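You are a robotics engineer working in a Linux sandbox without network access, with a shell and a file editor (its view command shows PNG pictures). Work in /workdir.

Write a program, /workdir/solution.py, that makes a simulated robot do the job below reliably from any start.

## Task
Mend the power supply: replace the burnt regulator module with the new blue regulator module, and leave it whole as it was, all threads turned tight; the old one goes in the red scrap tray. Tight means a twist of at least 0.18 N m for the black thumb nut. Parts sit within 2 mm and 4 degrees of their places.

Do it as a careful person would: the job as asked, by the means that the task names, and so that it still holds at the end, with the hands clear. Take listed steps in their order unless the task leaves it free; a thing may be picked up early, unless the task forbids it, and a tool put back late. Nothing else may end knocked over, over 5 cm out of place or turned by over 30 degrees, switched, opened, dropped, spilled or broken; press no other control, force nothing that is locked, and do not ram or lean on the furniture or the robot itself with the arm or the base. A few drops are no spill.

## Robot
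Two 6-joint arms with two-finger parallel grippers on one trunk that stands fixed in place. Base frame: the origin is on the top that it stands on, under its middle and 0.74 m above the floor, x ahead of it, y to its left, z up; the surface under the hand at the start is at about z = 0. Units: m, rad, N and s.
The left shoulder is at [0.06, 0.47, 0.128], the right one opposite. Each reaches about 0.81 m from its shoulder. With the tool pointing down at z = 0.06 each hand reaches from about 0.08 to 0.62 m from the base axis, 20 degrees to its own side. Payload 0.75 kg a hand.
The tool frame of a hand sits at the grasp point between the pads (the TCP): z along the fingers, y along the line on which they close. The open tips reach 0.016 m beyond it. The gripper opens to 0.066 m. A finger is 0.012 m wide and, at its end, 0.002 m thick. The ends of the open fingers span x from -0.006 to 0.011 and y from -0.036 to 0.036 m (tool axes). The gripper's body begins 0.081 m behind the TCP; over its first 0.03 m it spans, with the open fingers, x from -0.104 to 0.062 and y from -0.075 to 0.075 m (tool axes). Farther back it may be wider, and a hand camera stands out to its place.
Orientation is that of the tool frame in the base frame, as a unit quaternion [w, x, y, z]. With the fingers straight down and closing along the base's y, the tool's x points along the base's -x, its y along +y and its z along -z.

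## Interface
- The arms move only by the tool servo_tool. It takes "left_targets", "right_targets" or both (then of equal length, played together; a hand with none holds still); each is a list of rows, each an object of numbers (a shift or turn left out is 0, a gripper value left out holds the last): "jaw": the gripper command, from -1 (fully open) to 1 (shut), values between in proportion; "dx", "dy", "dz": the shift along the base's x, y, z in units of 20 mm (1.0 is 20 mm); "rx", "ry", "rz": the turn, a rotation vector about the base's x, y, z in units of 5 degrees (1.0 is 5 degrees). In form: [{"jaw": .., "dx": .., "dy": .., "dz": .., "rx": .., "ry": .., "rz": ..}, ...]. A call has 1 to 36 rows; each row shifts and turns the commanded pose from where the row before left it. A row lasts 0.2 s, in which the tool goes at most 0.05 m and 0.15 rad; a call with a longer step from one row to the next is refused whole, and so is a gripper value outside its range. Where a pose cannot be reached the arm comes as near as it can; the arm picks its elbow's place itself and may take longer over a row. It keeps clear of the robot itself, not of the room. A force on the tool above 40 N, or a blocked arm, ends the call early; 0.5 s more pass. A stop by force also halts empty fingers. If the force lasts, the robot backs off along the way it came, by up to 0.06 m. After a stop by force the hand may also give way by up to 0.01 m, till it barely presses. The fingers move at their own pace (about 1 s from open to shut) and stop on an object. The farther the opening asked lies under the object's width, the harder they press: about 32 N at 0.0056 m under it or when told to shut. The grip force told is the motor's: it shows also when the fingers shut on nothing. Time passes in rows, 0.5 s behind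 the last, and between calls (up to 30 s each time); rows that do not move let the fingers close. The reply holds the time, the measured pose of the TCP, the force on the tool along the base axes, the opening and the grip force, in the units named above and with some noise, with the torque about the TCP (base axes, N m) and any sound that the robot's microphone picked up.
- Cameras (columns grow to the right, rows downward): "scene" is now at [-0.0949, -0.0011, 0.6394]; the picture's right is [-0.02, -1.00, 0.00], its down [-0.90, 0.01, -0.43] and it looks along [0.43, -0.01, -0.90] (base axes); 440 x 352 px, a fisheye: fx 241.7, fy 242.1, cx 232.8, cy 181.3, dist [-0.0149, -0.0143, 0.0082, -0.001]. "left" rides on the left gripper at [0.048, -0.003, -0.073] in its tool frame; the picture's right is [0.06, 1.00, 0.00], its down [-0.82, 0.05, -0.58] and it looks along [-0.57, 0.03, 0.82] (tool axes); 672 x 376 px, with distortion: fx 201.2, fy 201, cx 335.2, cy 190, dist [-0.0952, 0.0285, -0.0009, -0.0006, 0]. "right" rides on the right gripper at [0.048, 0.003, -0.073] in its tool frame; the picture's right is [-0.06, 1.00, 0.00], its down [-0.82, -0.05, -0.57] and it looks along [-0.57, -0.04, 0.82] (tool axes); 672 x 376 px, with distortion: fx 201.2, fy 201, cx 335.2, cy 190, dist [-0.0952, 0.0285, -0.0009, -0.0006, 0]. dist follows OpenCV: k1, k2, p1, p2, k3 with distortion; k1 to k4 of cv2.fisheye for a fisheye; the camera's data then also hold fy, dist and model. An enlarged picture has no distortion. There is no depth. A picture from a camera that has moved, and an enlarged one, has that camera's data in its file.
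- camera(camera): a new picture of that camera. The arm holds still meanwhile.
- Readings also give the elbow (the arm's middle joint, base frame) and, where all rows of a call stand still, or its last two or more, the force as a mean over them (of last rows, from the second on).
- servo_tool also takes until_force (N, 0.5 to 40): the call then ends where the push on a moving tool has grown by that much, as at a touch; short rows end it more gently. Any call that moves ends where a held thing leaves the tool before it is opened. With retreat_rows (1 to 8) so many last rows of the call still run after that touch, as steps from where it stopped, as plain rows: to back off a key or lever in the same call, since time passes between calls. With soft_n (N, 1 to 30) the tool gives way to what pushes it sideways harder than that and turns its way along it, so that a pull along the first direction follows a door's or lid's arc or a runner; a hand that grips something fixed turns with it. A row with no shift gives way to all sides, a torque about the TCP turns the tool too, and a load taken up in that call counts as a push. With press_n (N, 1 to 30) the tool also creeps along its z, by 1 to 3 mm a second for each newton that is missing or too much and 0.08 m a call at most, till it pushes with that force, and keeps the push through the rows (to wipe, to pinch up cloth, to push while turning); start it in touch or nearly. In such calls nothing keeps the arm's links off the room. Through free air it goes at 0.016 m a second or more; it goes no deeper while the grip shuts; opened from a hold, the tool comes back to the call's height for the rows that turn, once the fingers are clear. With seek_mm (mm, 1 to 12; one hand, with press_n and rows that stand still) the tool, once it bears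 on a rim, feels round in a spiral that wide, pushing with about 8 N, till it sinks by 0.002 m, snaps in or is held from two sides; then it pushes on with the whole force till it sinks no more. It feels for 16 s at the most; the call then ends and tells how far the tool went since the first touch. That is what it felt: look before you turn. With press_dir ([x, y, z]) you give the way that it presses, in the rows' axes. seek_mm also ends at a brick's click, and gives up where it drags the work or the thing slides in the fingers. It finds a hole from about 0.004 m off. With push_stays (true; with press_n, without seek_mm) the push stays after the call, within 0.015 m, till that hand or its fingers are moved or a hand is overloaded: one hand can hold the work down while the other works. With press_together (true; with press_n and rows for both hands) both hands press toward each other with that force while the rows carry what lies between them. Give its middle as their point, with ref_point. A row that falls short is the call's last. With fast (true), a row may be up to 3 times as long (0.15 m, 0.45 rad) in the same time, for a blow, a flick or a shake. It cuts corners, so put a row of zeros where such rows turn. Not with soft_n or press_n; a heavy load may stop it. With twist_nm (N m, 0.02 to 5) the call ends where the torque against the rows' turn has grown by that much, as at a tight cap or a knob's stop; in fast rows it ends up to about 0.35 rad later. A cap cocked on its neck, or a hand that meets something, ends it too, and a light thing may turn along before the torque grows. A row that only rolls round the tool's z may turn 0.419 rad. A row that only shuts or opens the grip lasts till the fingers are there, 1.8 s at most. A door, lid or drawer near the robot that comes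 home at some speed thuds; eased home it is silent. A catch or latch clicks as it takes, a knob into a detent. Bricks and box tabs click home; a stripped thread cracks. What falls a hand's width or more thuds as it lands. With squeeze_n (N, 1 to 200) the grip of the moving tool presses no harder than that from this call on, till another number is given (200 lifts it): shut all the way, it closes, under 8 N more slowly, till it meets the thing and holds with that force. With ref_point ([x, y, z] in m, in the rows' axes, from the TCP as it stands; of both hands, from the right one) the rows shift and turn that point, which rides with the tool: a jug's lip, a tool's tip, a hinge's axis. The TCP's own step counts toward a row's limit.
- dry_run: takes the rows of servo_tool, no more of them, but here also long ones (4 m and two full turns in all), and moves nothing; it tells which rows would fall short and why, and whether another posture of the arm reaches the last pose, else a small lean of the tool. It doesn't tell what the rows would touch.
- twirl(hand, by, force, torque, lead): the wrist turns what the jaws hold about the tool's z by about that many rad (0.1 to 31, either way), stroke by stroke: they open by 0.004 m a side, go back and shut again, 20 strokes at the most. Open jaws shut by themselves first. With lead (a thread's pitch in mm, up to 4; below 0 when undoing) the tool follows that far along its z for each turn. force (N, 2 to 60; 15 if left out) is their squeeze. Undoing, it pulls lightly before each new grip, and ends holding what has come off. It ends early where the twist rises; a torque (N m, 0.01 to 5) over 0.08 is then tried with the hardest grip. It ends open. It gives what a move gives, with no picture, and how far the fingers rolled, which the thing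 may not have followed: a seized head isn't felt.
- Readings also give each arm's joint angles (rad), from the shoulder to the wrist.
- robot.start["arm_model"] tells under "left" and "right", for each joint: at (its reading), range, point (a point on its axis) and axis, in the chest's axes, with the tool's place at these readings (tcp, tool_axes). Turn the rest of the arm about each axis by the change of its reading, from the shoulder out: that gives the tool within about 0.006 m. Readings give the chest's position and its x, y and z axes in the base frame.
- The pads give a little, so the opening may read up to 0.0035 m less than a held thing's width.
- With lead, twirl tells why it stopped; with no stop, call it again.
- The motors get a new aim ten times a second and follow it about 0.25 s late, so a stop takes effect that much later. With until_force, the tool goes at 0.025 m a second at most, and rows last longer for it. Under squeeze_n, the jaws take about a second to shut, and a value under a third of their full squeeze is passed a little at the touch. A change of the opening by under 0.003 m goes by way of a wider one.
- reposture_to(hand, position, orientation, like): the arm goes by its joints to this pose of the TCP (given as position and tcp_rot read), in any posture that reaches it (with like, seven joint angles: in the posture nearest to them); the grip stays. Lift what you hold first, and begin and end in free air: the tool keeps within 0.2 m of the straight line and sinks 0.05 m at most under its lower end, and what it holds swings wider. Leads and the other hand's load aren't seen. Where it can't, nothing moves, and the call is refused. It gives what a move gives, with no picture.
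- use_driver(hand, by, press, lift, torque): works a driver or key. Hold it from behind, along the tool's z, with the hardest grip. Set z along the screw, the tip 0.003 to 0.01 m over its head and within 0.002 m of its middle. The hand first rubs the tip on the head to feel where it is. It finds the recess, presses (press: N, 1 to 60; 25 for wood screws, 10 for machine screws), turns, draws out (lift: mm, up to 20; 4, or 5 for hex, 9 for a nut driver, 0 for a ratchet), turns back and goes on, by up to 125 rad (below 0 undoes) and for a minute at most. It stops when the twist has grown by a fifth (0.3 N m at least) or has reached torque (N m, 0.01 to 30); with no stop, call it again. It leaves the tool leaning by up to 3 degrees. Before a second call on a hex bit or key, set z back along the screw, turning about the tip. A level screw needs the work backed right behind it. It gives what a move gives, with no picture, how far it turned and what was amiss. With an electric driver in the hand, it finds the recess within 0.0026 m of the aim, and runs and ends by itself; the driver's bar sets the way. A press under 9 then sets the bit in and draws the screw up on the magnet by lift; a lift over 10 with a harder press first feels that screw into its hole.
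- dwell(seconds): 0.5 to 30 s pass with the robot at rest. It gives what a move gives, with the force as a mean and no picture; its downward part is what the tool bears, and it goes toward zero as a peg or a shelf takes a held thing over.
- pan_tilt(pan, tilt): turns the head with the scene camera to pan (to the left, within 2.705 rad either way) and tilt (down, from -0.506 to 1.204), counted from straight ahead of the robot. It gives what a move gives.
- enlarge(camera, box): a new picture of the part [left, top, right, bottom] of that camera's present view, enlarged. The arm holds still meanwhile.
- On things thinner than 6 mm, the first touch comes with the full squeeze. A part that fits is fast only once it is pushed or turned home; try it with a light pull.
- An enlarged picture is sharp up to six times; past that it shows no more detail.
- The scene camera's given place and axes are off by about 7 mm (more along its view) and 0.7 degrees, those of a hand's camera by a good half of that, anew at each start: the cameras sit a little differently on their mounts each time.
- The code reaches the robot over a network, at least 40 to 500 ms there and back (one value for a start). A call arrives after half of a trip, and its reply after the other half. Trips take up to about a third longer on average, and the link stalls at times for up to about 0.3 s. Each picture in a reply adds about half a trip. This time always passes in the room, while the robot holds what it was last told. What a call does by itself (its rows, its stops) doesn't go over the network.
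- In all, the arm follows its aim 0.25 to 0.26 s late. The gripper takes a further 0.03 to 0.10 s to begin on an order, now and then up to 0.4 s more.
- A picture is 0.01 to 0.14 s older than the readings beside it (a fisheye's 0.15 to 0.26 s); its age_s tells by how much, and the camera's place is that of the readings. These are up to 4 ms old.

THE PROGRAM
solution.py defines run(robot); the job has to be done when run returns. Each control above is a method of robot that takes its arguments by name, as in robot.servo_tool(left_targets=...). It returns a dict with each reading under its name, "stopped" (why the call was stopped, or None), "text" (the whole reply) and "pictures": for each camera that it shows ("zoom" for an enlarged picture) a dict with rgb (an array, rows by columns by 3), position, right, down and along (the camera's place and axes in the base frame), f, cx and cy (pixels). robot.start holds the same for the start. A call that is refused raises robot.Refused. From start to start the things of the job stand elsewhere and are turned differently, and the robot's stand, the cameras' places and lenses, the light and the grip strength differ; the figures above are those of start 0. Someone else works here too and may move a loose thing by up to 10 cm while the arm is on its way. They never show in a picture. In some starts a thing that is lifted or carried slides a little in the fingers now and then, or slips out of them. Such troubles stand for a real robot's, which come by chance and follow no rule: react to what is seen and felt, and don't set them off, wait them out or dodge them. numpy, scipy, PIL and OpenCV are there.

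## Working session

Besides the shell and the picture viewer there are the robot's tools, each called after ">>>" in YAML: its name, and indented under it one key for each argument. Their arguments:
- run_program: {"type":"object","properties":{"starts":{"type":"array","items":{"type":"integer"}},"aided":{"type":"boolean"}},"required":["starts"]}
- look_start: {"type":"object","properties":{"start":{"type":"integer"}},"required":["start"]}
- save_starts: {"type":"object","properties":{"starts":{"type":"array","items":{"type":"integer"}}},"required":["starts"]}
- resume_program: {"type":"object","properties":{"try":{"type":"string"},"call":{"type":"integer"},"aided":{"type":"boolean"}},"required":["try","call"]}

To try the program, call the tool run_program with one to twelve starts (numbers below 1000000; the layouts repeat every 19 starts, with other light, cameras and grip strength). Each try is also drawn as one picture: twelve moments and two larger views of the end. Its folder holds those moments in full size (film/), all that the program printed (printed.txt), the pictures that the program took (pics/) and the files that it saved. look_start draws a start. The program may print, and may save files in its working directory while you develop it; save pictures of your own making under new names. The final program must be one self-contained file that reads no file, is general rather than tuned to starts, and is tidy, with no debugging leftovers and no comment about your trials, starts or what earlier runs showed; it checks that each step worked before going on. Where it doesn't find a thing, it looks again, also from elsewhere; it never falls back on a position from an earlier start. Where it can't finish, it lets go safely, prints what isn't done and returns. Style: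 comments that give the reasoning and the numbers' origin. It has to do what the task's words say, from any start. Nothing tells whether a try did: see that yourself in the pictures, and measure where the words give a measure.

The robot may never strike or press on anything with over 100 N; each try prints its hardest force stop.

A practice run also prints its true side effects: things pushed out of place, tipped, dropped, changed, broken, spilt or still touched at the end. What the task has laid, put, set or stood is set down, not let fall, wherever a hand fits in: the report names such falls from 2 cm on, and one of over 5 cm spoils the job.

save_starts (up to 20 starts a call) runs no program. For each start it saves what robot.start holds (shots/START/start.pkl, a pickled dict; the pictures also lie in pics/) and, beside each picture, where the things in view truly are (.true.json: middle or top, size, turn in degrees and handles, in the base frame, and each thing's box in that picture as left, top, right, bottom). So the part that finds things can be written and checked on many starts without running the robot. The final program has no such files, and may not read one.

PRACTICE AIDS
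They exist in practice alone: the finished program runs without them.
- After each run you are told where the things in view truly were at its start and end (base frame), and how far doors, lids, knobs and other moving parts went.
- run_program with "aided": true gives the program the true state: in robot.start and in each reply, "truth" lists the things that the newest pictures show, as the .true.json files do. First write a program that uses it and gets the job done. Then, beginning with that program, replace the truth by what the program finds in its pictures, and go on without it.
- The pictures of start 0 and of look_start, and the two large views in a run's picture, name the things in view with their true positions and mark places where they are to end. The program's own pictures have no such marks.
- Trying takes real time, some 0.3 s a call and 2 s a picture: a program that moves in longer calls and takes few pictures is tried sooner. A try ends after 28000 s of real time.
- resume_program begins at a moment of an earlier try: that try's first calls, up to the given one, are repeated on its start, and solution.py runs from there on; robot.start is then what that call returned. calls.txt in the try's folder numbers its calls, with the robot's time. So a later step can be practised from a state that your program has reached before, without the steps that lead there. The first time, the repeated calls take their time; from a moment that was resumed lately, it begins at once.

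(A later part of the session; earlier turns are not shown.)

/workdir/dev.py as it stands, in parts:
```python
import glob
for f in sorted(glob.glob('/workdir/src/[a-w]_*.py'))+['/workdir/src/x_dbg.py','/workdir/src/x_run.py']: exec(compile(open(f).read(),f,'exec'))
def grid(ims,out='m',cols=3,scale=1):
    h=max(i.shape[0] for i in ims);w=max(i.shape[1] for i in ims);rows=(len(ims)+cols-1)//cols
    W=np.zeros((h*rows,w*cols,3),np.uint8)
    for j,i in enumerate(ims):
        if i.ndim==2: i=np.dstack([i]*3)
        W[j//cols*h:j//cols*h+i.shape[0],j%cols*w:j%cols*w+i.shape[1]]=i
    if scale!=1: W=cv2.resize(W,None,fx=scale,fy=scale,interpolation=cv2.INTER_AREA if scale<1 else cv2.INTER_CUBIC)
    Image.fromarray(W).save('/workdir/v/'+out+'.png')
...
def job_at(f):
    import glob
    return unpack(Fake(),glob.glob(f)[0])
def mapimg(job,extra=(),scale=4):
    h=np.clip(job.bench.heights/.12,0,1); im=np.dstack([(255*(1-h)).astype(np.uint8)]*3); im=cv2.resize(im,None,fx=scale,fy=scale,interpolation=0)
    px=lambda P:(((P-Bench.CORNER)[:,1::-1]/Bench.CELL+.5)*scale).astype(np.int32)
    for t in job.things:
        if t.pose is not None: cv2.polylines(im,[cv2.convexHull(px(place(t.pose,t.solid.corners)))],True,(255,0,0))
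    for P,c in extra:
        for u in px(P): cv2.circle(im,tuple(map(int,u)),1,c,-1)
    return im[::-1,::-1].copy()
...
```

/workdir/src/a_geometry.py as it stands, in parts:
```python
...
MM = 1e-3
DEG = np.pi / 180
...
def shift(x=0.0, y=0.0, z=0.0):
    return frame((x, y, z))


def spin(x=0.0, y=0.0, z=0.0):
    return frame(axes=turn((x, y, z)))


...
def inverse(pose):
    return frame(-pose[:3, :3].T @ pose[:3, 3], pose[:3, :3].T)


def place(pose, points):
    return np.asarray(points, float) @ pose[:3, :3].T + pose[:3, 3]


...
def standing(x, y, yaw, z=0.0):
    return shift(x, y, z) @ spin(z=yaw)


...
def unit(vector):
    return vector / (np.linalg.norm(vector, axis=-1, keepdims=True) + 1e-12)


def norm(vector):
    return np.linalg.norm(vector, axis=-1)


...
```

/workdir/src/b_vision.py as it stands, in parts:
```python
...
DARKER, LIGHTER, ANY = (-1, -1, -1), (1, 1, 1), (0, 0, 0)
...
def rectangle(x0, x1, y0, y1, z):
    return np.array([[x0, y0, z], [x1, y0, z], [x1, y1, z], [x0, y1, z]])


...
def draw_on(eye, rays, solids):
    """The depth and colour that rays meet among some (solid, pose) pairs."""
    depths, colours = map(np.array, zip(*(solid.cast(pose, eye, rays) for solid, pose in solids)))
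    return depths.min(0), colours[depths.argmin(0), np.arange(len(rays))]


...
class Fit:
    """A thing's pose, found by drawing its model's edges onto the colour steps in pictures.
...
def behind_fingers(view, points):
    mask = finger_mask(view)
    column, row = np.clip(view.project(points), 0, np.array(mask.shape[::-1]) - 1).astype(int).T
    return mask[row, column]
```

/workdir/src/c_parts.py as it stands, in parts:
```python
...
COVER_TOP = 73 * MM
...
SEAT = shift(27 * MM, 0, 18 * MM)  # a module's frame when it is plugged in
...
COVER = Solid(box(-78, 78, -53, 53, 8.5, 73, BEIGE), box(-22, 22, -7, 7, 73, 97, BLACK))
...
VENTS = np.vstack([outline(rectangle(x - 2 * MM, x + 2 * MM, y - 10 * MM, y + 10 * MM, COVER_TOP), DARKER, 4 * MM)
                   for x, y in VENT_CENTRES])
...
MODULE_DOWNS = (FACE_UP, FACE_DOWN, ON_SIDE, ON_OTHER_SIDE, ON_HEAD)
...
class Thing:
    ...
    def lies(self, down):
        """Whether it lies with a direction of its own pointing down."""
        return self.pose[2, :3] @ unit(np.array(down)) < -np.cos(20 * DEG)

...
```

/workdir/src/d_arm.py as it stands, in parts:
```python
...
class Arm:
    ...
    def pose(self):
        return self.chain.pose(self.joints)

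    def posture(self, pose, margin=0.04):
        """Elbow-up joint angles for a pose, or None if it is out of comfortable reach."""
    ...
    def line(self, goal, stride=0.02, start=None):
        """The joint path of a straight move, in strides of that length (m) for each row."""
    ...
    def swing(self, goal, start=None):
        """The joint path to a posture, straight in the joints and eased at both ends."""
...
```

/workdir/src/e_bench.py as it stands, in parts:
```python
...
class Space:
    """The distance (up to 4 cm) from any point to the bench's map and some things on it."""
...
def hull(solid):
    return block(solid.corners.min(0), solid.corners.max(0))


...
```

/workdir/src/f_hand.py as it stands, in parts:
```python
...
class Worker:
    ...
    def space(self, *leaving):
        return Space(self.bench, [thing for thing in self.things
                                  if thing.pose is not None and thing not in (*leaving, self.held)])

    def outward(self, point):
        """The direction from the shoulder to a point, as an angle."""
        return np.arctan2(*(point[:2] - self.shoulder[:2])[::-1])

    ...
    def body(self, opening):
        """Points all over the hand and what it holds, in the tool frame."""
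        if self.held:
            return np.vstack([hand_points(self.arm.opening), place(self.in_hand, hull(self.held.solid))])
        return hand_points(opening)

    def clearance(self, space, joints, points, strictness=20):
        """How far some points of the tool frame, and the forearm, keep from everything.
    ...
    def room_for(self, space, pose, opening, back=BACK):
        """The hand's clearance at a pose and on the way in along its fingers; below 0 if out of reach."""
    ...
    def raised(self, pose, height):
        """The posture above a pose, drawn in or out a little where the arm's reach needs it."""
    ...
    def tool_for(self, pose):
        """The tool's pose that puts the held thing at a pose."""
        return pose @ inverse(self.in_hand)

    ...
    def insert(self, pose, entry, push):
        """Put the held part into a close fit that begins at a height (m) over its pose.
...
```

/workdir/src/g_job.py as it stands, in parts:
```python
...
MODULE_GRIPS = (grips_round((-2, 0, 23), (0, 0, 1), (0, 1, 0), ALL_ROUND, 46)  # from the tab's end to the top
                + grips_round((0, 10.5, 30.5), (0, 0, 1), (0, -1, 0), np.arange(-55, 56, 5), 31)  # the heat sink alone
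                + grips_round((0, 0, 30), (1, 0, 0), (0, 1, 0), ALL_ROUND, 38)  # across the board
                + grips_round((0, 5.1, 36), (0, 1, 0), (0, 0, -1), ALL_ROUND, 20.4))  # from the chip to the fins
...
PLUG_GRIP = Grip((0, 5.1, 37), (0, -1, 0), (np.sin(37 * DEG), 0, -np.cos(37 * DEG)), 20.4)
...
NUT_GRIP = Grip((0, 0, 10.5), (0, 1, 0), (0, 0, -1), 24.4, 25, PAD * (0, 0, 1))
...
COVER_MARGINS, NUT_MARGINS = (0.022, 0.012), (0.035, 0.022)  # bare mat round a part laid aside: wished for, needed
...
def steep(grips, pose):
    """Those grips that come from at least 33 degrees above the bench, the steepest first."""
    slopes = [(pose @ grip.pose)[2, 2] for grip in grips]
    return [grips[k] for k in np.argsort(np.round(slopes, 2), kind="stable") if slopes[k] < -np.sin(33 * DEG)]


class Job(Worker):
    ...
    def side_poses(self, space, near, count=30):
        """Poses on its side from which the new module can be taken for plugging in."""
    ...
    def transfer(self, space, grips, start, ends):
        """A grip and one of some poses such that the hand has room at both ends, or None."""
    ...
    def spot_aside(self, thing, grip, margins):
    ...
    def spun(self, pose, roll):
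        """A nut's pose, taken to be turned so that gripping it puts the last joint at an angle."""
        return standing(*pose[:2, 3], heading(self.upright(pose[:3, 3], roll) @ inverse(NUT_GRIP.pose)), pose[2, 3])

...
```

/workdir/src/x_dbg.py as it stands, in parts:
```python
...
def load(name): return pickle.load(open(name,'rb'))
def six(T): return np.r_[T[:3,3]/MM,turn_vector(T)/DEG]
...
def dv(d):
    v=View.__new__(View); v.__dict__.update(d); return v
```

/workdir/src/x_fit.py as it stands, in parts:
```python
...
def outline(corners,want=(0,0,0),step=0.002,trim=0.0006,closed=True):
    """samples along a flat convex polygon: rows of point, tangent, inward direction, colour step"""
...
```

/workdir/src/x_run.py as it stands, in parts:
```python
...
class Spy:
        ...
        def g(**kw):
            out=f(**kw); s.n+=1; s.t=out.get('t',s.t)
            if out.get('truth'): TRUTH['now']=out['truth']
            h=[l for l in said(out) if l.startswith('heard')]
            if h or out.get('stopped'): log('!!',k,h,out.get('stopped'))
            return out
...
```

```bash
cd /workdir && cat > /tmp/t.py <<'E'
import sys; sys.path.insert(0,'/workdir')
from dev import *
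ims=[]
for s in (5,7):
    job=job_at('runs/049_start%d/state02.pkl'%s); m=job.new; space=job.space(m)
    print(s,'berths',len(job.berths),six(m.pose), [m.lies(d) for d in MODULE_DOWNS])
    spots=job.spots(space,0.05,m.pose[:3,3]); print('spots',len(spots))
    sides=job.side_poses(space,m.pose[:3,3]); print('sides',len(sides))
    rooms=sorted([(round(job.room_for(space,m.pose@g.pose,g.opening)/MM,1),MODULE_GRIPS.index(g),g.width) for g in steep(MODULE_GRIPS,m.pose)])[::-1][:12]; print(rooms)
    b=job.berths; job.berths=[]; s2=job.side_poses(space,m.pose[:3,3]); print('sides no berths',len(s2), job.transfer(space,MODULE_GRIPS,m.pose,s2) is not None)
    ex=[(np.array(spots),(0,200,0))]+([(np.array([p[:3,3] for p in sides]),(0,0,255))] if sides else [])+[(place(p,hull(COVER)),(255,160,0)) for p in b[:3]]
    ims.append(mapimg(job,ex,3))
job=job_at('runs/049_start6/state03.pkl'); ims.append(mapimg(job,[],3))
grid(ims)
E
python3 /tmp/t.py; ./L 049_start6 195 | head -24
```

```text
5 berths 261 [322.15 328.49  15.2  -82.06 -43.81  43.84] [np.True_, np.False_, np.False_, np.False_, np.False_]
spots 207
sides 19
[(np.float64(13.2), 49, 0.046), (np.float64(13.2), 48, 0.046), (np.float64(12.5), 51, 0.046), (np.float64(12.5), 50, 0.046), (np.float64(12.5), 47, 0.046), (np.float32(12.0), 189, 0.038), (np.float64(12.0), 187, 0.038), (np.float32(12.0), 186, 0.038), (np.float64(12.0), 53, 0.046), (np.float64(12.0), 52, 0.046), (np.float32(11.9), 46, 0.046), (np.float64(11.6), 184, 0.038)]
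sides no berths 19 False
7 berths 301 [ 252.65  393.86   15.18  -24.23 -114.16  114.04] [np.True_, np.False_, np.False_, np.False_, np.False_]
spots 187
sides 18
[(np.float64(13.1), 191, 0.038), (np.float64(13.1), 190, 0.038), (np.float64(13.1), 49, 0.046), (np.float64(12.5), 193, 0.038), (np.float64(12.5), 192, 0.038), (np.float64(12.5), 189, 0.038), (np.float64(12.5), 188, 0.038), (np.float64(12.5), 47, 0.046), (np.float64(11.9), 195, 0.038), (np.float64(11.9), 194, 0.038), (np.float64(11.9), 187, 0.038), (np.float64(11.9), 186, 0.038)]
sides no berths 18 False
[195] fit a thumb nut 92 0.75 0.86 [ 0.18 -0.13 1.53 -0. 0.02 -0. ]
[195] nut 4.575 [ 0.63 -1.78 -2.38 -0.02 -0.08 0.51]
[196] trimmed [-0.17 -0.75 -2.67 0.17 0. 0.13]
[198] grasp a thumb nut 0.0225 22.7
[200] pull [-0.1 0.1 0.3 -0. -0. 0.49] [ 2. -3.8 1.1] 0.0
[201] pull [ 0. 0.4 1.1 0.08 -0.08 0.49] [-0.9 5.1 -2.6] 0.0
[202] pull [-0.49 0.19 7.3 0.16 0.01 0.17] [-4.1 7.8 -3.1] -0.2905
[203] pull [-0.49 0.09 7.6 0.16 0.01 0.01] [-0.4 2.9 -1.4] 0.0
[204] pull [-0.49 0.09 7.8 0.16 0.01 -0.07] [-0.3 1.3 -1.2] 0.0
[205] pull [-0.79 0.99 9.2 0.49 0.02 -0.15] [-2. 6.6 -3.7] -0.886
[206] pull [-0.49 -0.01 12.2 0.16 0.01 -0.14] [-2.3 5.8 -3.1] -0.2915
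[209] fit a thumb nut 61 0.75 0.82 [-0.04 0.22 0.27 0.21 -1.19 -0. ]
[209] in hand a thumb nut [-0.5 0.12 -3.04 1.09 -0.01 0.12]
[209] truth a thumb nut [259.47 -22.6 109.53] off [ 0.47 1.4 -0.47] yaw 69.0
[209] travel 16 33 -16
[209] TROUBLE no clear way for the hand 6 ['on.py", line 2050, in <lambda>', 'on.py", line 1832, in undo_nut', 'n.py", line 1763, in lay_aside', 'on.py", line 1370, in set_down', 'tion.py", 
[211] fit a thumb nut 67 0.81 0.8 [ 0.01 0.02 -0.04 0.05 -0.51 -0.04]
[211] in hand a thumb nut [-0.5 0.29 -3. 1.61 -0.03 0.16]
[211] truth a thumb nut [259.44 -22.93 110.41] off [ 0.44 2.07 -0.59] yaw 69.0
[211] travel 16 33 -18
[211] TROUBLE no clear way for the hand 6 ['on.py", line 2050, in <lambda>', 'on.py", line 1832, in undo_nut', 'n.py", line 1763, in lay_aside', 'on.py", line 1370, in set_down', 'tion.py", 
[213] fit a thumb nut 66 0.8 0.81 [ 0.02 -0.07 0.1 -0.12 0.01 0.03]
[213] in hand a thumb nut [-0.47 0.27 -3.1 1.59 0.09 0.12]
[213] truth a thumb nut [259.61 -23.31 111.04] off [ 0.61 1.69 -0.96] yaw 69.0
```

View /workdir/v/m.png

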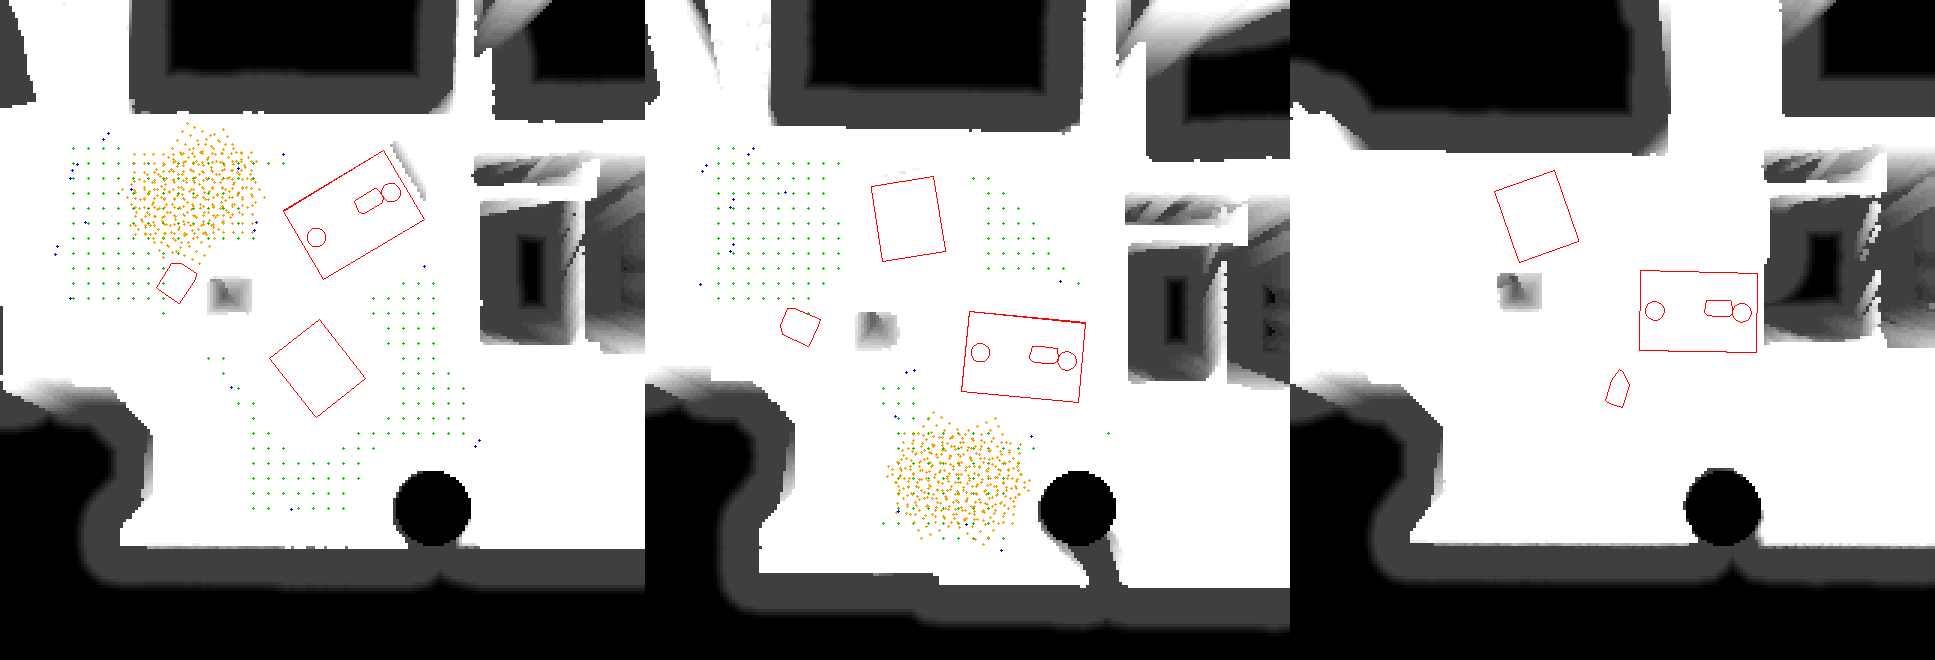

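```bash
cd /workdir && cat > /tmp/t.py <<'E'
import sys; sys.path.insert(0,'/workdir')
from dev import *
for s in (5,7):
    job=job_at('runs/049_start%d/state02.pkl'%s); m=job.new; space=job.space(m)
    sides=job.side_poses(space,m.pose[:3,3])
    gs=[g for g in steep(MODULE_GRIPS,m.pose) if steep([g],sides[0])]
    print(s,[(MODULE_GRIPS.index(g),round(job.room_for(space,m.pose@g.pose,g.opening)/MM),round((m.pose@g.pose)[2,2],2),round((sides[0]@g.pose)[2,2],2)) for g in gs])
    for e in sides: print('  ',e[:2,3]/MM,round((np.arctan2(*(e@PLUG_GRIP.pose)[1::-1,2])-job.outward(e[:3,3]))/DEG),[round(job.room_for(space,e@g.pose,g.opening)/MM) for g in gs if g.width>.04])
E
python3 /tmp/t.py | sed 's/np.float64//g'
```

```text
5 [(40, 4, (-0.87), (-0.62)), (41, 0, (-0.87), (-0.62)), (38, 0, (-0.79), (-0.72)), (39, 0, (-0.79), (-0.72)), (36, 0, (-0.71), (-0.8)), (37, 0, (-0.71), (-0.8)), (34, 0, (-0.61), (-0.87)), (35, 0, (-0.61), (-0.87))]
   [425.22 402.96] 81 [0, -1000, -1000, -1000, -1000, -1000, -1000, -1000]
   [458.12 475.04] 33 [-2726, -2649, -2412, -2323, -2037, -1938, -1718, -1500]
   [450.06 481.29] 57 [-1734, -1681, -1517, -1456, -1259, -1191, -965, -890]
   [440.12 483.55] 81 [-420, -401, -1000, -1000, -1000, -1000, -1000, -1000]
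   [381.22 236.48] -57 [0, 0, 0, -1000, 0, -1000, 0, 8]
   [371.16 238.17] -82 [0, 0, 0, 0, 0, 0, 0, 0]
   [381.7  463.49] 81 [-1000, -1000, -1000, -1000, -1000, -1000, -1000, -1000]
   [453.39 260.63] -34 [0, 0, 0, 0, 0, 0, 0, 0]
   [348.73 501.87] 56 [0, 0, 0, -1000, 0, -1000, 0, -1163]
   [338.66 503.51] 80 [0, -1000, -1000, -1000, -1000, -1000, -1000, -1000]
   [280.57 483.54] 79 [0, 0, 0, -1000, 0, -1000, 0, -1000]
   [499.42 433.31] 33 [-2038, -1958, -1710, -1617, -1319, -1215, -1006, -758]
   [491.98 440.27] 57 [-1202, -1143, -961, -893, -674, -597, -353, -262]
   [471.5  199.45] -34 [0, 0, 0, 0, 0, 0, 0, 0]
   [161.81 268.87] 79 [0, 0, 0, -1000, 0, -1000, 0, -1000]
   [ -0.82 189.  ] -56 [0, 0, 0, 0, 0, 0, 0, 0]
   [322.03  11.68] 33 [0, 0, 0, 0, 0, 0, 0, 0]
   [ 90.32 -61.47] -34 [0, 0, 0, -1000, 0, -1000, 0, -1000]
   [ 82.16 -55.36] -58 [-1000, -1000, -1000, -1000, -1000, -1000, -1000, -1000]
7 [(40, -1000, (-0.87), (-0.62)), (41, 6, (-0.87), (-0.62)), (38, -1000, (-0.79), (-0.72)), (39, 8, (-0.79), (-0.72)), (36, -1000, (-0.71), (-0.8)), (37, 8, (-0.71), (-0.8)), (34, -1000, (-0.61), (-0.87)), (35, -8, (-0.61), (-0.87))]
   [421.09 390.46] 33 [-1336, -1252, -993, -896, -584, -475, -287, -329]
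   [457.3  495.97] 33 [-3046, -2972, -2741, -2654, -2377, -2280, -2055, -1855]
   [448.93 501.79] 57 [-1967, -1918, -1766, -1709, -1526, -1463, -1252, -1182]
   [411.35 460.63] 56 [-1517, -1460, -1284, -1217, -1006, -932, -688, -607]
   [401.57 463.49] 81 [-1000, -1000, -1000, -1000, -1000, -1000, -1000, -1000]
   [351.74 460.41] 56 [-1000, -1000, -1000, -1000, -1000, -1000, -727, -641]
   [342.01 463.46] 80 [0, -1000, 0, -1000, -1000, -1000, -1000, -1000]
   [298.52 503.5 ] 79 [0, 0, 0, -1000, 0, -1000, 0, -1000]
   [479.5 433.2] 33 [-2044, -1963, -1715, -1622, -1323, -1219, -1011, -761]
   [472.1 440.2] 57 [-1219, -1159, -976, -907, -687, -610, -365, -272]
   [123.11 244.52] 79 [0, -1000, 0, -1000, 0, -1000, 0, -1000]
   [-21.3  149.95] -57 [0, 0, 0, 0, 0, 0, 0, 0]
   [96.4 63.1] 33 [0, 0, 0, 0, 0, 0, 0, 0]
   [183.53 219.18] 56 [0, 0, 0, 0, 0, -1000, -69, -86]
   [181.67 229.21] 80 [0, -1000, 0, -1000, 0, -1000, -1000, -1000]
   [ -3.54 239.45] 281 [0, 0, 0, 0, 0, -1000, 4, -1000]
   [-56.57 103.27] -33 [0, 0, 0, 0, 0, 0, 0, 0]
   [302.6   24.13] -82 [0, 0, 0, 0, 0, 0, 0, -1000]
```

```bash
cd /workdir && cat > /tmp/t.py <<'E'
import sys,json; sys.path.insert(0,'/workdir')
from dev import *
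for s in (5,7,6):
    for f in glob.glob('shots/%d/pics/*scene*.true.json'%s)+glob.glob('shots/%d/*scene*.true.json'%s):
        d=json.load(open(f)); d=d if isinstance(d,list) else d.get('things',d)
        print(s,[(t['name'],t.get('centre') or t.get('top'),t.get('size')) for t in d if 'card' not in t['name'] and 'power' not in t['name'] and 'nut' not in t['name']])
job=job_at('runs/049_start5/state02.pkl'); m=job.new
job.bench.heights[:]=0; space=Space(job.bench,[])
rest=m.rests[2]; pointing=np.arctan2(*(rest@PLUG_GRIP.pose)[1::-1,2])
t=time.time()
print('    ',' '.join('%4d'%o for o in range(-120,121,15)))
for r in np.arange(.22,.56,.03):
    spot=job.shoulder*(1,1,0)+r*np.array([np.cos(-1),np.sin(-1),0]); row=[]
    for off in range(-120,121,15):
        p=standing(*spot[:2],job.outward(spot)+off*DEG-pointing)@rest
        ok=min(job.room_for(space,p@spin(x=sl)@PLUG_GRIP.pose,PLUG_GRIP.opening) for sl in (-.07,.07))>.01
        n=[sum(job.room_for(space,p@MODULE_GRIPS[k].pose,.06)>.007 for k in ks) for ks in (range(34,42),range(82,96))]
        row.append(('P' if ok else '.')+'%d,%d'%(n[0],min(n[1],9)))
    print('%.2f'%r,' '.join(row))
print(time.time()-t)
E
python3 /tmp/t.py | sed 's/np.float64//g'
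```

```text
5 [('blue regulator module', [0.309, 0.339, 0.01], [0.038, 0.02, 0.046]), ('red scrap tray', [0.191, 0.153, 0.004], [0.09, 0.074]), ('spacer sleeve', [0.452, -0.077, 0.046], [0.014, 0.014, 0.081]), ('spacer sleeve', [0.452, -0.123, 0.046], [0.014, 0.014, 0.081]), ('red scrap tray', [0.191, 0.153, 0.014], [0.1, 0.084, 0.028])]
7 [('blue regulator module', [0.244, 0.376, 0.01], [0.038, 0.02, 0.046]), ('red scrap tray', [0.389, 0.232, 0.004], [0.09, 0.074]), ('holding bar', [0.29, -0.423, 0.018], [0.02, 0.248, 0.008]), ('pink bar rest', [0.29, -0.423, 0.007], [0.036, 0.25, 0.014]), ('computer leaflet', [0.564, -0.298, 0.133], [0.42, 0.193, 0.265]), ('pink module holder', [0.235, 0.265, 0.011], [0.054, 0.044, 0.021]), ('green blade fuse', [0.402, -0.172, 0.024], [0.029, 0.009, 0.033]), ('red scrap tray', [0.389, 0.232, 0.014], [0.1, 0.084, 0.028]), ('spacer sleeve', [0.402, -0.124, 0.046], [0.014, 0.014, 0.081]), ('pink peg holder', [0.402, -0.128, 0.013], [0.132, 0.036, 0.026])]
6 [('blue regulator module', [0.27, 0.183, 0.01], [0.038, 0.02, 0.046]), ('red scrap tray', [0.389, 0.247, 0.004], [0.09, 0.074]), ('spacer sleeve', [0.452, -0.078, 0.046], [0.014, 0.014, 0.081]), ('spacer sleeve', [0.452, -0.124, 0.046], [0.014, 0.014, 0.081]), ('green blade fuse', [0.452, -0.172, 0.024], [0.029, 0.009, 0.033])]
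     -120 -105  -90  -75  -60  -45  -30  -15    0   15   30   45   60   75   90  105  120
0.22 .7,0 P7,0 P3,0 P3,0 .5,0 .7,0 .7,0 .7,0 .7,0 .7,0 .7,0 .0,0 .0,0 P0,0 P0,0 P0,0 P0,0
0.25 P7,0 P7,0 P3,0 P3,0 P7,0 .7,0 .7,0 .7,0 .7,0 .7,0 .7,0 .4,0 P0,0 P0,0 P0,0 P0,0 P0,0
0.28 P7,0 P6,0 P3,0 P3,0 P6,0 .7,0 .7,0 .7,0 .7,0 .7,0 .7,0 .7,0 P2,0 P0,0 P0,0 P0,0 P0,0
0.31 P6,0 P6,0 P3,0 P3,0 P6,0 P6,0 .7,0 .7,0 .7,0 .7,0 .7,0 P7,0 P6,0 P2,0 P0,0 P0,0 P2,0
0.34 P6,0 P5,0 P3,0 P3,0 P5,0 P6,0 .7,0 .7,0 .7,0 .7,0 .7,0 P7,0 P7,0 P4,0 P0,0 P0,0 P5,0
0.37 .5,0 P5,0 P3,0 P3,0 P5,0 P5,0 P6,0 .7,0 .7,0 .7,0 P7,0 P7,0 P7,0 P7,0 P0,0 P0,0 .7,0
0.40 .5,0 P3,0 P3,0 P2,0 P4,0 P5,0 P6,0 .7,0 .7,0 .7,0 P7,0 P7,0 P7,0 P7,0 P1,0 P1,0 .7,0
0.43 .3,0 P2,0 P1,0 P1,0 P3,0 P4,0 P5,0 .7,0 .7,0 P7,0 P7,0 P7,0 P7,0 P7,0 P2,0 P3,0 .7,0
0.46 .1,0 .1,0 P1,0 P1,0 P1,0 P2,0 P4,0 P6,0 .7,0 P7,0 P7,0 P7,0 P7,0 P7,0 P3,0 .3,0 .7,0
0.49 .0,0 .0,0 P0,0 P0,0 P0,0 P0,0 P2,0 P5,0 .7,0 P7,0 P7,0 P7,0 P7,0 P7,0 P2,0 .2,0 .7,0
0.52 .0,0 .0,0 P0,0 P0,0 P0,0 P0,0 P0,0 P2,0 .7,0 P7,0 P7,0 P7,0 P7,0 P7,0 P2,0 .2,0 .7,0
0.55 .0,0 .0,0 .0,0 P0,0 P0,0 P0,0 P0,0 P0,0 .4,0 .7,0 P7,0 P7,0 P7,0 P7,0 .2,0 .3,0 .7,0
8.572083711624146
```

```bash
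cd /workdir && cat > /tmp/t.py <<'E'
import sys,json; sys.path.insert(0,'/workdir')
from dev import *
job=job_at('runs/049_start6/state03.pkl'); a=job.arm; d=load('runs/049_start6/v0209.pkl'); v=dv(d['view']); a.reading=v.joints; a.opening=v.opening
nut=job.nuts[0]; nut.mount=None; nut.pose=d['pose']; job.held=nut; job.grip=NUT_GRIP; job.in_hand=inverse(a.pose)@nut.pose
pose=job.spun(job.spot_aside(nut,NUT_GRIP,NUT_MARGINS),0); goal=shift(z=.025)@job.tool_for(pose); print(six(pose),a.joints,a.posture(goal))
space=job.space(); pts=job.body(a.opening)
for via in ([],[a.posture(job.middle)]):
  for h in (0,.15,.18,.21,.25):
    try:
        up=a.line(job.raised(a.pose,h)); ac=up[-1:]
        for j in (*via,a.posture(job.raised(goal,h))): ac+=a.swing(j,ac[-1])
        dn=a.line(goal,start=ac[-1])
    except Trouble as e: print(h,e); continue
    print(h,[[round(job.clearance(space,j,pts,1)/MM) for j in p] for p in (up,ac,dn)])
E
python3 /tmp/t.py | sed 's/np.float64//g'
```

```text
[120.    60.     0.     0.     0.   -83.58] [1.19 0.67 0.91 0.   1.56 2.81] [ 1.43  0.33  1.76 -0.02  1.05 -0.01]
0 [[22], [22, 20, 20, 20, 16, 16, 13, 14, 16, 12, 8, 6, 4, 0, 0, 8, 12, 20, 24, 28, 27, 28, 24, 16, 16, 14, 12, 12, 8, 6, 6], [6]]
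0.15 [[31, 40], [40, 40, 40, 40, 40, 40, 40, 40, 40, 40, 40, 40, 40, 40, 40, 40, 40, 40, 40, 40, 40, 32, 24, 16, 17, 14, 13, 12, 8, 6, 6], [6, 6, 6, 6, 6, 6]]
0.18 [[35, 40, 40], [40, 40, 40, 40, 40, 40, 40, 40, 40, 40, 40, 40, 40, 40, 40, 40, 40, 40, 40, 40, 40, 32, 24, 16, 17, 14, 13, 12, 8, 6, 6], [6, 6, 6, 6, 6, 6, 6]]
0.21 [[29, 40, 40, 40, 40], [40, 40, 40, 40, 40, 40, 40, 40, 40, 40, 40, 40, 40, 40, 40, 40, 40, 40, 40, 40, 40, 32, 24, 18, 17, 17, 14, 13, 8, 8, 6], [6, 6, 6, 6, 6, 6, 6, 6, 6]]
0.25 [[23, 36, 40, 40, 40, 40, 40, 40, 40], [40, 40, 40, 40, 40, 40, 40, 40, 40, 40, 40, 40, 40, 40, 40, 40, 40, 40, 40, 40, 36, 30, 26, 22, 20, 18, 17, 11, 9, 8, 6], [6, 6, 6, 6, 6, 6, 6, 6, 6, 6, 6]]
0 [[22], [22, 23, 18, 18, 20, 24, 32, 36, 40, 40, 40, 40, 40, 40, 40, 40, 40, 40, 40, 40, 40, 40, 40, 40, 40, 40, 40, 40, 40, 40, 40, 40, 40, 40, 28, 13, 22, 32, 17, 6], [6]]
0.15 [[31, 40], [40, 40, 40, 40, 40, 40, 40, 40, 40, 40, 40, 40, 40, 40, 40, 40, 40, 40, 40, 40, 40, 40, 40, 40, 40, 40, 40, 40, 40, 40, 40, 40, 40, 40, 40, 40, 22, 6], [6, 6, 6, 6, 6, 6]]
0.18 [[35, 40, 40], [40, 40, 40, 40, 40, 40, 40, 40, 40, 40, 40, 40, 40, 40, 40, 40, 40, 40, 40, 40, 40, 40, 40, 40, 40, 40, 40, 40, 40, 40, 40, 40, 40, 40, 40, 40, 22, 6], [6, 6, 6, 6, 6, 6, 6]]
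0.21 [[29, 40, 40, 40, 40], [40, 40, 40, 40, 40, 40, 40, 40, 40, 40, 40, 40, 40, 40, 40, 40, 40, 40, 40, 40, 40, 40, 40, 40, 40, 40, 40, 40, 40, 40, 40, 40, 40, 40, 40, 40, 22, 6], [6, 6, 6, 6, 6, 6, 6, 6, 6]]
0.25 [[23, 36, 40, 40, 40, 40, 40, 40, 40], [40, 40, 40, 40, 40, 40, 40, 40, 40, 40, 40, 40, 40, 40, 40, 40, 40, 40, 40, 40, 40, 40, 40, 40, 40, 40, 40, 40, 40, 40, 40, 40, 40, 40, 40, 40, 22, 6], [6, 6, 6, 6, 6, 6, 6, 6, 6, 6, 6]]
```

```bash
cd /workdir && cat > /tmp/t.py <<'E'
import sys,json; sys.path.insert(0,'/workdir')
from dev import *
RIM=outline(rectangle(-.078,.078,-.053,.053,COVER_TOP),DARKER,4*MM)
RIM[:,9:]*=-1
ims=[]
for f in sorted(glob.glob('runs/049_start[0346]/v*.pkl')):
    d=load(f)
    if d['name']!='the cover': continue
    v=dv(d['view']); T=d['pose']
    if T[2,3]>.02: continue
    oth=[]
    def vis(E,view,pose):
        p=place(pose,E[:,:3]); dep,_=draw_on(view.eye,unit(p-view.eye),[(COVER,pose)])
        return E[(dep>norm(p-view.eye)-MM)&~behind_fingers(view,p)]
    a=Fit([v],T,lambda w,p:vis(VENTS,w,p),np.array([1,.5])*MM)
    b=Fit([v],T,lambda w,p:vis(np.vstack([VENTS,RIM]),w,p),np.array([1.5,1,.5])*MM)
    c=Fit([v],T,lambda w,p:vis(RIM,w,p),np.array([2,1,.5])*MM)
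    print(f[5:],a.matched,a.expected,'|',b.matched,b.expected,six(inverse(a.pose@shift(z=.073))@b.pose@shift(z=.073)),'|',c.matched,c.expected,six(inverse(a.pose@shift(z=.073))@c.pose@shift(z=.073))[:3])
E
python3 /tmp/t.py | sed 's/np.float64//g; s/  */ /g' | awk 'NR%2==0' | head -50
```

```text
049_start0/v0083.pkl 188 188 | 218 244 [ 0.07 0.11 -0.53 0.46 0.06 0.05] | 50 55 [ 1.11 -0.02 -2.24]
049_start0/v0093.pkl 155 155 | 163 195 [ 0.02 0.02 -0.17 -0.05 0.27 -0. ] | 38 42 [-0.79 -2.25 -2.44]
049_start0/v0099.pkl 155 155 | 163 196 [ 0.03 0.06 -0.24 0. 0.35 0.01] | 35 40 [ 1.1 -0.12 -2.08]
049_start0/v0139.pkl 312 312 | 438 442 [ 0.2 -0.14 -1.09 0.54 -0.39 0.08] | 127 130 [ 0.03 -0.18 -2.33]
049_start0/v0236.pkl 312 312 | 441 442 [ 0.23 -0.17 -1.16 0.56 -0.26 0.08] | 130 130 [ 0.04 -0.18 -2.38]
049_start0/v0328.pkl 312 312 | 436 436 [ 0.18 0.11 -1.09 -0.92 -0.01 -0.1 ] | 124 124 [-0.03 0.03 -2.33]
049_start0/v0357.pkl 312 312 | 441 442 [ 0.22 -0.08 -1.12 0.51 -0.25 0.09] | 130 130 [ 0.08 -0.09 -2.15]
049_start0/v0473.pkl 186 186 | 225 240 [ 0.08 0.1 -0.64 0.51 0.28 0.07] | 56 56 [ 0.64 -0.05 -2.08]
049_start0/v0533.pkl 134 161 | 207 232 [-0.66 0.14 -0.93 -0.3 0.39 0.23] | 73 73 [-0.79 -0.1 -2.26]
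049_start0/v0639.pkl 216 216 | 269 280 [ 0.07 0.13 -0.59 -1.13 -1.15 -0.19] | 55 63 [-0.15 -0.16 -2.24]
049_start0/v0722.pkl 312 312 | 438 442 [ 0.22 -0.13 -1.16 0.68 -0.42 0.12] | 128 130 [ 0.07 -0.18 -2.4 ]
049_start3/v0083.pkl 185 185 | 214 238 [ 0.05 0.11 -0.47 0.07 0.27 0.01] | 48 53 [ 1.28 -0.01 -2.62]
049_start3/v0095.pkl 154 154 | 157 188 [ 0.03 0.01 -0.02 0.1 0.35 0.02] | 29 33 [ 0.52 0.06 -2.45]
049_start3/v0101.pkl 155 155 | 156 187 [ 0.02 0. 0.04 0. 0.42 -0.01] | 33 33 [ 3.96 -0.25 -2.52]
049_start3/v0107.pkl 154 154 | 157 189 [ 0.02 0.03 -0.28 -0.07 0.35 -0. ] | 32 36 [ 1.18 -0.01 -2.25]
049_start3/v0113.pkl 153 153 | 157 190 [ 0. 0.02 -0.15 -0.04 0.12 -0. ] | 32 36 [ 1.61 0.54 -2.02]
049_start3/v0119.pkl 153 153 | 155 189 [ 0. 0.04 -0.09 -0.1 0.02 -0. ] | 33 38 [ 3.06 -0.46 -2.23]
049_start3/v0125.pkl 153 153 | 158 190 [ 0.02 0.02 -0.26 -0.06 0.36 -0.01] | 33 37 [ 1.25 -0.04 -2.29]
049_start3/v0199.pkl 312 312 | 435 438 [ 0.42 0.25 -2.09 -1.1 -0.49 -0.16] | 123 126 [ 0.2 0.23 -3.03]
049_start3/v0301.pkl 312 312 | 435 435 [ 0.39 0.25 -2.08 -1.12 -0.4 -0.13] | 124 124 [ 0.2 0.23 -3. ]
049_start3/v0399.pkl 312 312 | 442 442 [ 0.36 -0.2 -1.98 0.68 -0.19 0.06] | 130 130 [ 0.2 -0.14 -2.94]
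049_start3/v0420.pkl 151 151 | 153 182 [ 0.01 0.01 -0.05 0.13 0.17 0.01] | 21 31 [-0.52 0.02 -2.17]
049_start3/v0558.pkl 312 312 | 411 442 [ 0.03 0.22 -1.42 -1.43 -0.08 -0.01] | 115 130 [ 0.04 0.32 -2.74]
049_start3/v0598.pkl 312 312 | 442 442 [ 0.41 -0.22 -1.86 0.44 -0.02 0.07] | 130 130 [ 0.24 -0.12 -3.06]
049_start3/v0621.pkl 200 218 | 281 309 [-0.3 0.23 -1.92 -1.11 0.61 0.03] | 82 90 [-0.09 0.23 -2.84]
049_start3/v0668.pkl 66 66 | 97 124 [ 0.39 0.04 1.01 -0.06 -1.48 0.04] | 59 59 [ 0.26 0.03 -1.06]
049_start3/v0676.pkl 61 61 | 101 116 [ 1.28 0.02 2.03 0.02 -1.8 -0.03] | 60 60 [ 0.28 0.06 -1.03]
049_start3/v0717.pkl 206 225 | 282 316 [-0.25 0.16 -1.46 -0.65 1.35 0.03] | 76 90 [-0.11 0.25 -2.91]
049_start4/v0079.pkl 312 312 | 438 439 [ 0.13 0.02 -0.96 -0.8 -0.39 -0.05] | 127 127 [ 0.09 -0.02 -1.87]
049_start4/v0090.pkl 156 156 | 160 193 [ 0.01 0. -0.04 -0. -0.02 -0. ] | 32 38 [ 4.54 -0.37 -1.81]
049_start4/v0096.pkl 155 155 | 161 194 [ 0.01 -0. -0.06 0.04 -0. 0. ] | 33 38 [ 1.46 -0.02 -1.95]
049_start4/v0102.pkl 157 157 | 171 197 [ 0.01 -0.04 -0.2 0.18 0.16 -0.01] | 38 41 [ 1.25 -0.28 -1.83]
049_start4/v0108.pkl 160 160 | 162 198 [ 0.01 -0. -0.09 -0.01 0.07 -0. ] | 33 39 [ 1.61 -0.17 -2.08]
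049_start4/v0114.pkl 158 158 | 161 198 [ 0. 0.01 -0.02 -0.06 -0.08 -0. ] | 36 40 [ 1.96 0.37 -2. ]
049_start4/v0124.pkl 312 312 | 440 442 [ 0.23 -0.11 -1.14 0.28 -0.32 0.04] | 128 130 [ 0.11 -0.13 -2.15]
049_start4/v0203.pkl 179 179 | 233 235 [ 0.01 -0.16 -0.69 -0.4 0.74 -0.07] | 56 56 [ 0.31 0.18 -1.97]
049_start4/v0309.pkl 167 167 | 244 249 [ 0.46 -0.18 -0.83 0.16 -0.29 0.32] | 82 82 [ 0.58 -0.14 -1.63]
049_start4/v0407.pkl 184 184 | 226 237 [ 0.03 0.01 -0.26 0.08 0.15 0.02] | 54 54 [ 1.11 -0.1 -2.12]
049_start4/v0431.pkl 312 312 | 440 442 [ 0.12 -0.08 -0.62 0.34 0.05 0.08] | 129 130 [-0.09 -0.18 -1.79]
049_start4/v0546.pkl 184 184 | 232 236 [ 0.03 0.03 -0.35 0.46 -0.07 0.03] | 53 53 [ 1.2 -0.44 -1.89]
049_start4/v0600.pkl 54 54 | 95 114 [-0.08 -0.06 -0.56 0.03 0.71 -0.09] | 60 60 [-0.06 -0.1 -1.23]
049_start4/v0608.pkl 50 50 | 90 109 [-0.06 -0.02 -0.46 0. 0.61 -0.01] | 60 60 [-0.04 -0.01 -1.15]
049_start4/v0650.pkl 223 248 | 302 342 [-0.12 0.08 -0.7 -0.2 0.88 0.01] | 80 94 [ 0.01 0.05 -2.12]
049_start4/v0696.pkl 51 51 | 93 112 [ 0.13 0.07 0.1 -0.4 -0.47 0.06] | 63 63 [-0.55 -0.09 -1.78]
049_start4/v0704.pkl 47 47 | 100 110 [-0.33 -0.09 -0.74 0.05 0.61 -0.14] | 61 61 [-0.32 -0.15 -1.38]
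049_start6/v0139.pkl 312 312 | 421 440 [ 0.07 -0.03 -1.07 -0.93 -0.37 -0.07] | 118 128 [ 0.07 -0.23 -1.87]
```

```bash
cd /workdir && ./L 049_start3 445 | head -32 | cut -c1-150; python3 - <<'E'
import sys; sys.path.insert(0,'/workdir')
import re
t=open('runs/049_start3/calls.txt').read().split('\n')
for l in t:
    m=re.match(r'\s*(\d+)',l)
    if m and int(m[1]) in (453,454,455,475): print(l[:260])
E
```

```text
[445] fit the chassis 369 0.9 0.79 [ 0.48 0.24 0.05 -0.04 0.05 -0.05]
[445] truth the chassis [255.58 90.51 41.52] off [-0.42 -2.49 -0.48] yaw -88.0
[451] at [-0.83 0.17 -0. -0.02 -0.09 -0.21]
[453] grasp the burnt module 0.019 32.7
[454] TROUBLE the burnt module sticks in its socket 2 ['line 1883, in scrap_old_module']
[455] truth the burnt module [260.88 63.54 40.77] off [ 3.88 -5.46 -1.23] yaw -89.0
[457] travel 4 15 16
[461] fit the scrap tray 307 0.86 0.92 [-0.92 -0.06 -0.06 0.04 0.07 0.04]
[461] truth the scrap tray [427.86 228.34 13.59] off [ 0.86 -3.66 -0.41] yaw -101.0
[461] travel 1 12 18
[464] fit the chassis 460 0.57 0.8 [-2.01 2.66 0.02 -0.03 -0.01 -0.42]
[464] fit the chassis 742 0.93 0.81 [ 1.4 0.74 0.03 -0.07 0.13 -1.24]
[464] truth the chassis [252.17 93.85 41.78] off [ 0.17 -3.15 -0.22] yaw -90.0
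[465] travel 4 10 10
[468] fit the chassis 375 0.94 0.79 [-0.2 0.31 -0.06 0.03 0.02 -0.08]
[468] truth the chassis [251.99 94.14 41.72] off [-0.01 -2.86 -0.28] yaw -90.0
[471] at [ 0.71 0.23 2.11 -0.04 -0.1 0.14]
[472] at [ 1.32 0.74 -0.89 0.04 -0.03 0.15]
[474] grasp the burnt module 0.0192 32.9
[475] !! servo_tool ['heard: pop'] None
[478] fit the burnt module 207 0.88 0.84 [ 0.81 -1.07 -0.06 1.57 1.08 0.13]
[478] in hand the burnt module [-3.15 0.38 -0.91 1.21 1.59 0.03]
[478] truth the burnt module [260.12 68.79 86.96] off [ 0.12 -2.21 -1.04] yaw -89.0
[478] travel 5 17 3
[481] fit the scrap tray 159 0.95 0.93 [ 0.23 -0.63 -0.29 -0.19 0.1 -0.02]
[481] truth the scrap tray [428.11 227.75 13.3 ] off [ 1.11 -4.25 -0.7 ] yaw -101.0
[481] travel 1 5 1
[484] fit the burnt module 119 1.0 0.92 [ 0.11 0.09 -0.12 0.29 -0.06 -0.16]
[484] in hand the burnt module [-3.4 0.37 -0.74 1.1 1.89 0.15]
[484] truth the burnt module [429.05 228.37 52.94] off [ 1.05 -3.63 -2.06] yaw -101.0
[486] down [-0.36 -0.14 4.28 0.26 0.32 0.02] [-7.1 7.5 -0.5] 0.0
[487] down [ 0.32 -0.45 2.89 -0.04 -0.12 0.1 ] [ 1.9 -1.9 2. ] 0.0
453 716.2 s servo_tool
454 720.3 s servo_tool
455 721.9 s servo_tool
475 755.0 s servo_tool
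```

```bash
cd /workdir && cat > /tmp/t.py <<'E'
import sys,json; sys.path.insert(0,'/workdir')
from dev import *
for s in (3,4,0):
    K=load('runs/049_start%d/klog.pkl'%s); job=job_at('runs/049_start%d/state06.pkl'%s); a=job.arm
    P=[(a.chain.pose(k[1]+a.zero)[:3,3]/MM,a.chain.pose(k[0]+a.zero)[:3,3]/MM,k[2]) for k in K]
    c=place(job.chassis.pose@SEAT,(0,5e-3,.035))/MM
    idx=[i for i,p in enumerate(P) if norm((p[0]-c)[:2])<14 and p[0][2]<100 and p[0][2]>55]
    print(s,c)
    for i in idx[:16]: print('  ',i,P[i][0],P[i][1]-P[i][0],P[i][2])
E
python3 /tmp/t.py | sed 's/np.float64//g; s/  */ /g'; grep -a -i "socket\|went\|module" runs/049_start3/printed.txt | head
```

```text
3 [260.29 63.34 52.63]
 54 [256.31 72.36 96.17] [-0.11 0.64 2.64] [ 0.7 -2.2 2.1]
 55 [256.21 72.56 95.87] [0.16 0.09 9.58] [ 0.9 -2. 1.3]
 56 [256.12 72.56 95.78] [0.25 0.09 9.67] [ 0.9 -2.7 2. ]
 57 [256.12 72.56 95.78] [0.25 0.09 9.67] [ 1.2 -3.8 2.1]
 58 [259.86 67.31 95.64] [ 2.61 -7.76 11.24] [-7.1 16.8 -3.5]
 59 [260.06 67.11 95.63] [ 2.41 -7.56 11.24] [-6.8 15. -4. ]
 60 [265.47 57.39 95.64] [ 0.04 -8.91 11.64] [-6.4 18.1 0.7]
 61 [265.57 57.19 95.64] [-0.06 -8.71 11.64] [-6.3 17.5 0. ]
 68 [258.67 50.37 95.22] [-3.52 0.29 22.58] [ 9.8 -17.4 -1.8]
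 69 [258.57 50.47 95.22] [-3.42 0.19 22.58] [ 9.3 -15.6 -3.9]
 70 [252.65 60.52 95.46] [ 0.03 2.95 21.62] [ 4.9 -16.6 -3.5]
 71 [252.55 60.72 95.46] [ 0.13 2.75 21.62] [ 5.3 -14.5 -5.2]
 72 [250.77 68.52 95.6 ] [ 5.06 4.72 21.05] [ 3.8 -18.4 -0.8]
 73 [250.77 68.62 95.6 ] [ 5.06 4.62 21.05] [ 3.2 -17.1 -1.8]
 74 [250.4 71.01 95.75] [ 7.9 6.19 20.89] [ 2.2 -17.5 -1.5]
 75 [250.4 71.21 95.75] [ 7.9 5.99 20.89] [ 1.6 -16.2 -2.6]
4 [260.37 58.7 52.49]
 67 [261.58 72.57 98.24] [ 2.25 -4.17 20.99] [ -1.5 3.7 -13.4]
 68 [261.69 72.28 98.03] [ 6.03 -2.13 7.73] [-7.1 10.9 -1. ]
 69 [261.69 72.28 98.03] [ 6.03 -2.13 7.73] [-8. 11.9 -1.5]
 70 [262.1 72.09 97.82] [ 8.2 -1.21 8. ] [-7.2 8.1 -0.8]
 71 [262.4 71.89 97.82] [ 7.9 -1.01 8. ] [-7.5 8.9 -1. ]
 72 [263.2 71.3 97.81] [9.44 0.26 8.06] [-9. 10.8 -0.2]
 73 [263.6 71.1 97.81] [9.04 0.46 8.06] [-7. 3.5 -0.7]
 74 [263.3 71.98 98.01] [ 0.7 1.4 13.48] [ 5. -8.9 2.4]
 75 [262.4 72.48 97.5 ] [ 1.6 0.9 13.98] [ 3.4 -6.1 0.9]
 344 [260.54 55.27 98.36] [ 0.55 -0.38 1.47] [-0.3 -1.8 3.4]
 345 [260.44 55.37 97.96] [ 0.65 -0.48 1.87] [ 0.5 -1.6 3.3]
 346 [260.71 54.76 83.37] [0.85 0.2 0.88] [ 0.5 -0.7 2.5]
 347 [261.41 55.45 81.08] [-0.1 -0.42 2.93] [0.1 0.3 2.2]
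 348 [259.61 55.04 80.98] [ 0.68 -0.52 2.88] [ 1. -1.3 2.3]
 349 [259.41 54.84 80.08] [2.44 0.17 3.77] [-1.1 3.3 0.4]
 350 [259.7 54.54 79.58] [2.67 0.51 4.11] [-1.4 1.4 1. ]
0 [321.6 62.82 52.86]
 52 [323.84 66.09 97.97] [ 2.86 0.47 -1.23] [ 1.2 -2.1 3.5]
 53 [323.11 66.9 95.77] [ 3.81 -0.68 8.24] [ 3.6 -3.6 0.9]
 54 [322.8 67.09 94.57] [ 4.12 -0.88 9.44] [ 3.6 -6.7 3. ]
 55 [322.8 67.09 94.57] [ 4.12 -0.88 9.44] [ 3. -5.8 2.7]
 56 [318.55 72.16 94.89] [-5.51 -4.4 20.15] [ 12.7 -10.1 -2.1]
 57 [318.36 72.25 94.91] [-5.32 -4.49 20.13] [12.3 -8.7 -3.7]
 293 [323.89 60.22 98.8 ] [ 2.05 -0.42 0.18] [ 1. -1.1 3.3]
 294 [323.8 60.21 98.43] [ 2.14 -0.42 0.55] [ 1.4 -1.1 2.9]
 295 [323.08 60.52 82.1 ] [ 2.89 -0.25 1.25] [ 1.6 -1.9 2.2]
 296 [324.08 61.51 80.67] [ 2.78 -0.91 2.65] [-0.7 2.7 0.8]
 297 [323.97 61. 80.17] [ 2.54 -1.08 3.12] [ 3.5 -3.4 1.3]
 298 [323.83 60.27 63.16] [2.97 0.01 0.71] [ 0.5 -1.4 2.4]
 299 [323.44 60.26 62.99] [ 3.85 -0.74 8.23] [ 0.4 -0.7 -0.3]
 300 [323.34 60.47 62.87] [ 3.95 -0.95 8.34] [-0.9 1. 0. ]
 301 [322.69 60.67 88.37] [ 5.01 -2.99 23.75] [-0.7 0.7 -4.7]
 343 [315.46 71.67 90.13] [3.96 0.37 0.6 ] [ 0.6 -1.1 2.9]
trouble: the burnt module sticks in its socket
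```

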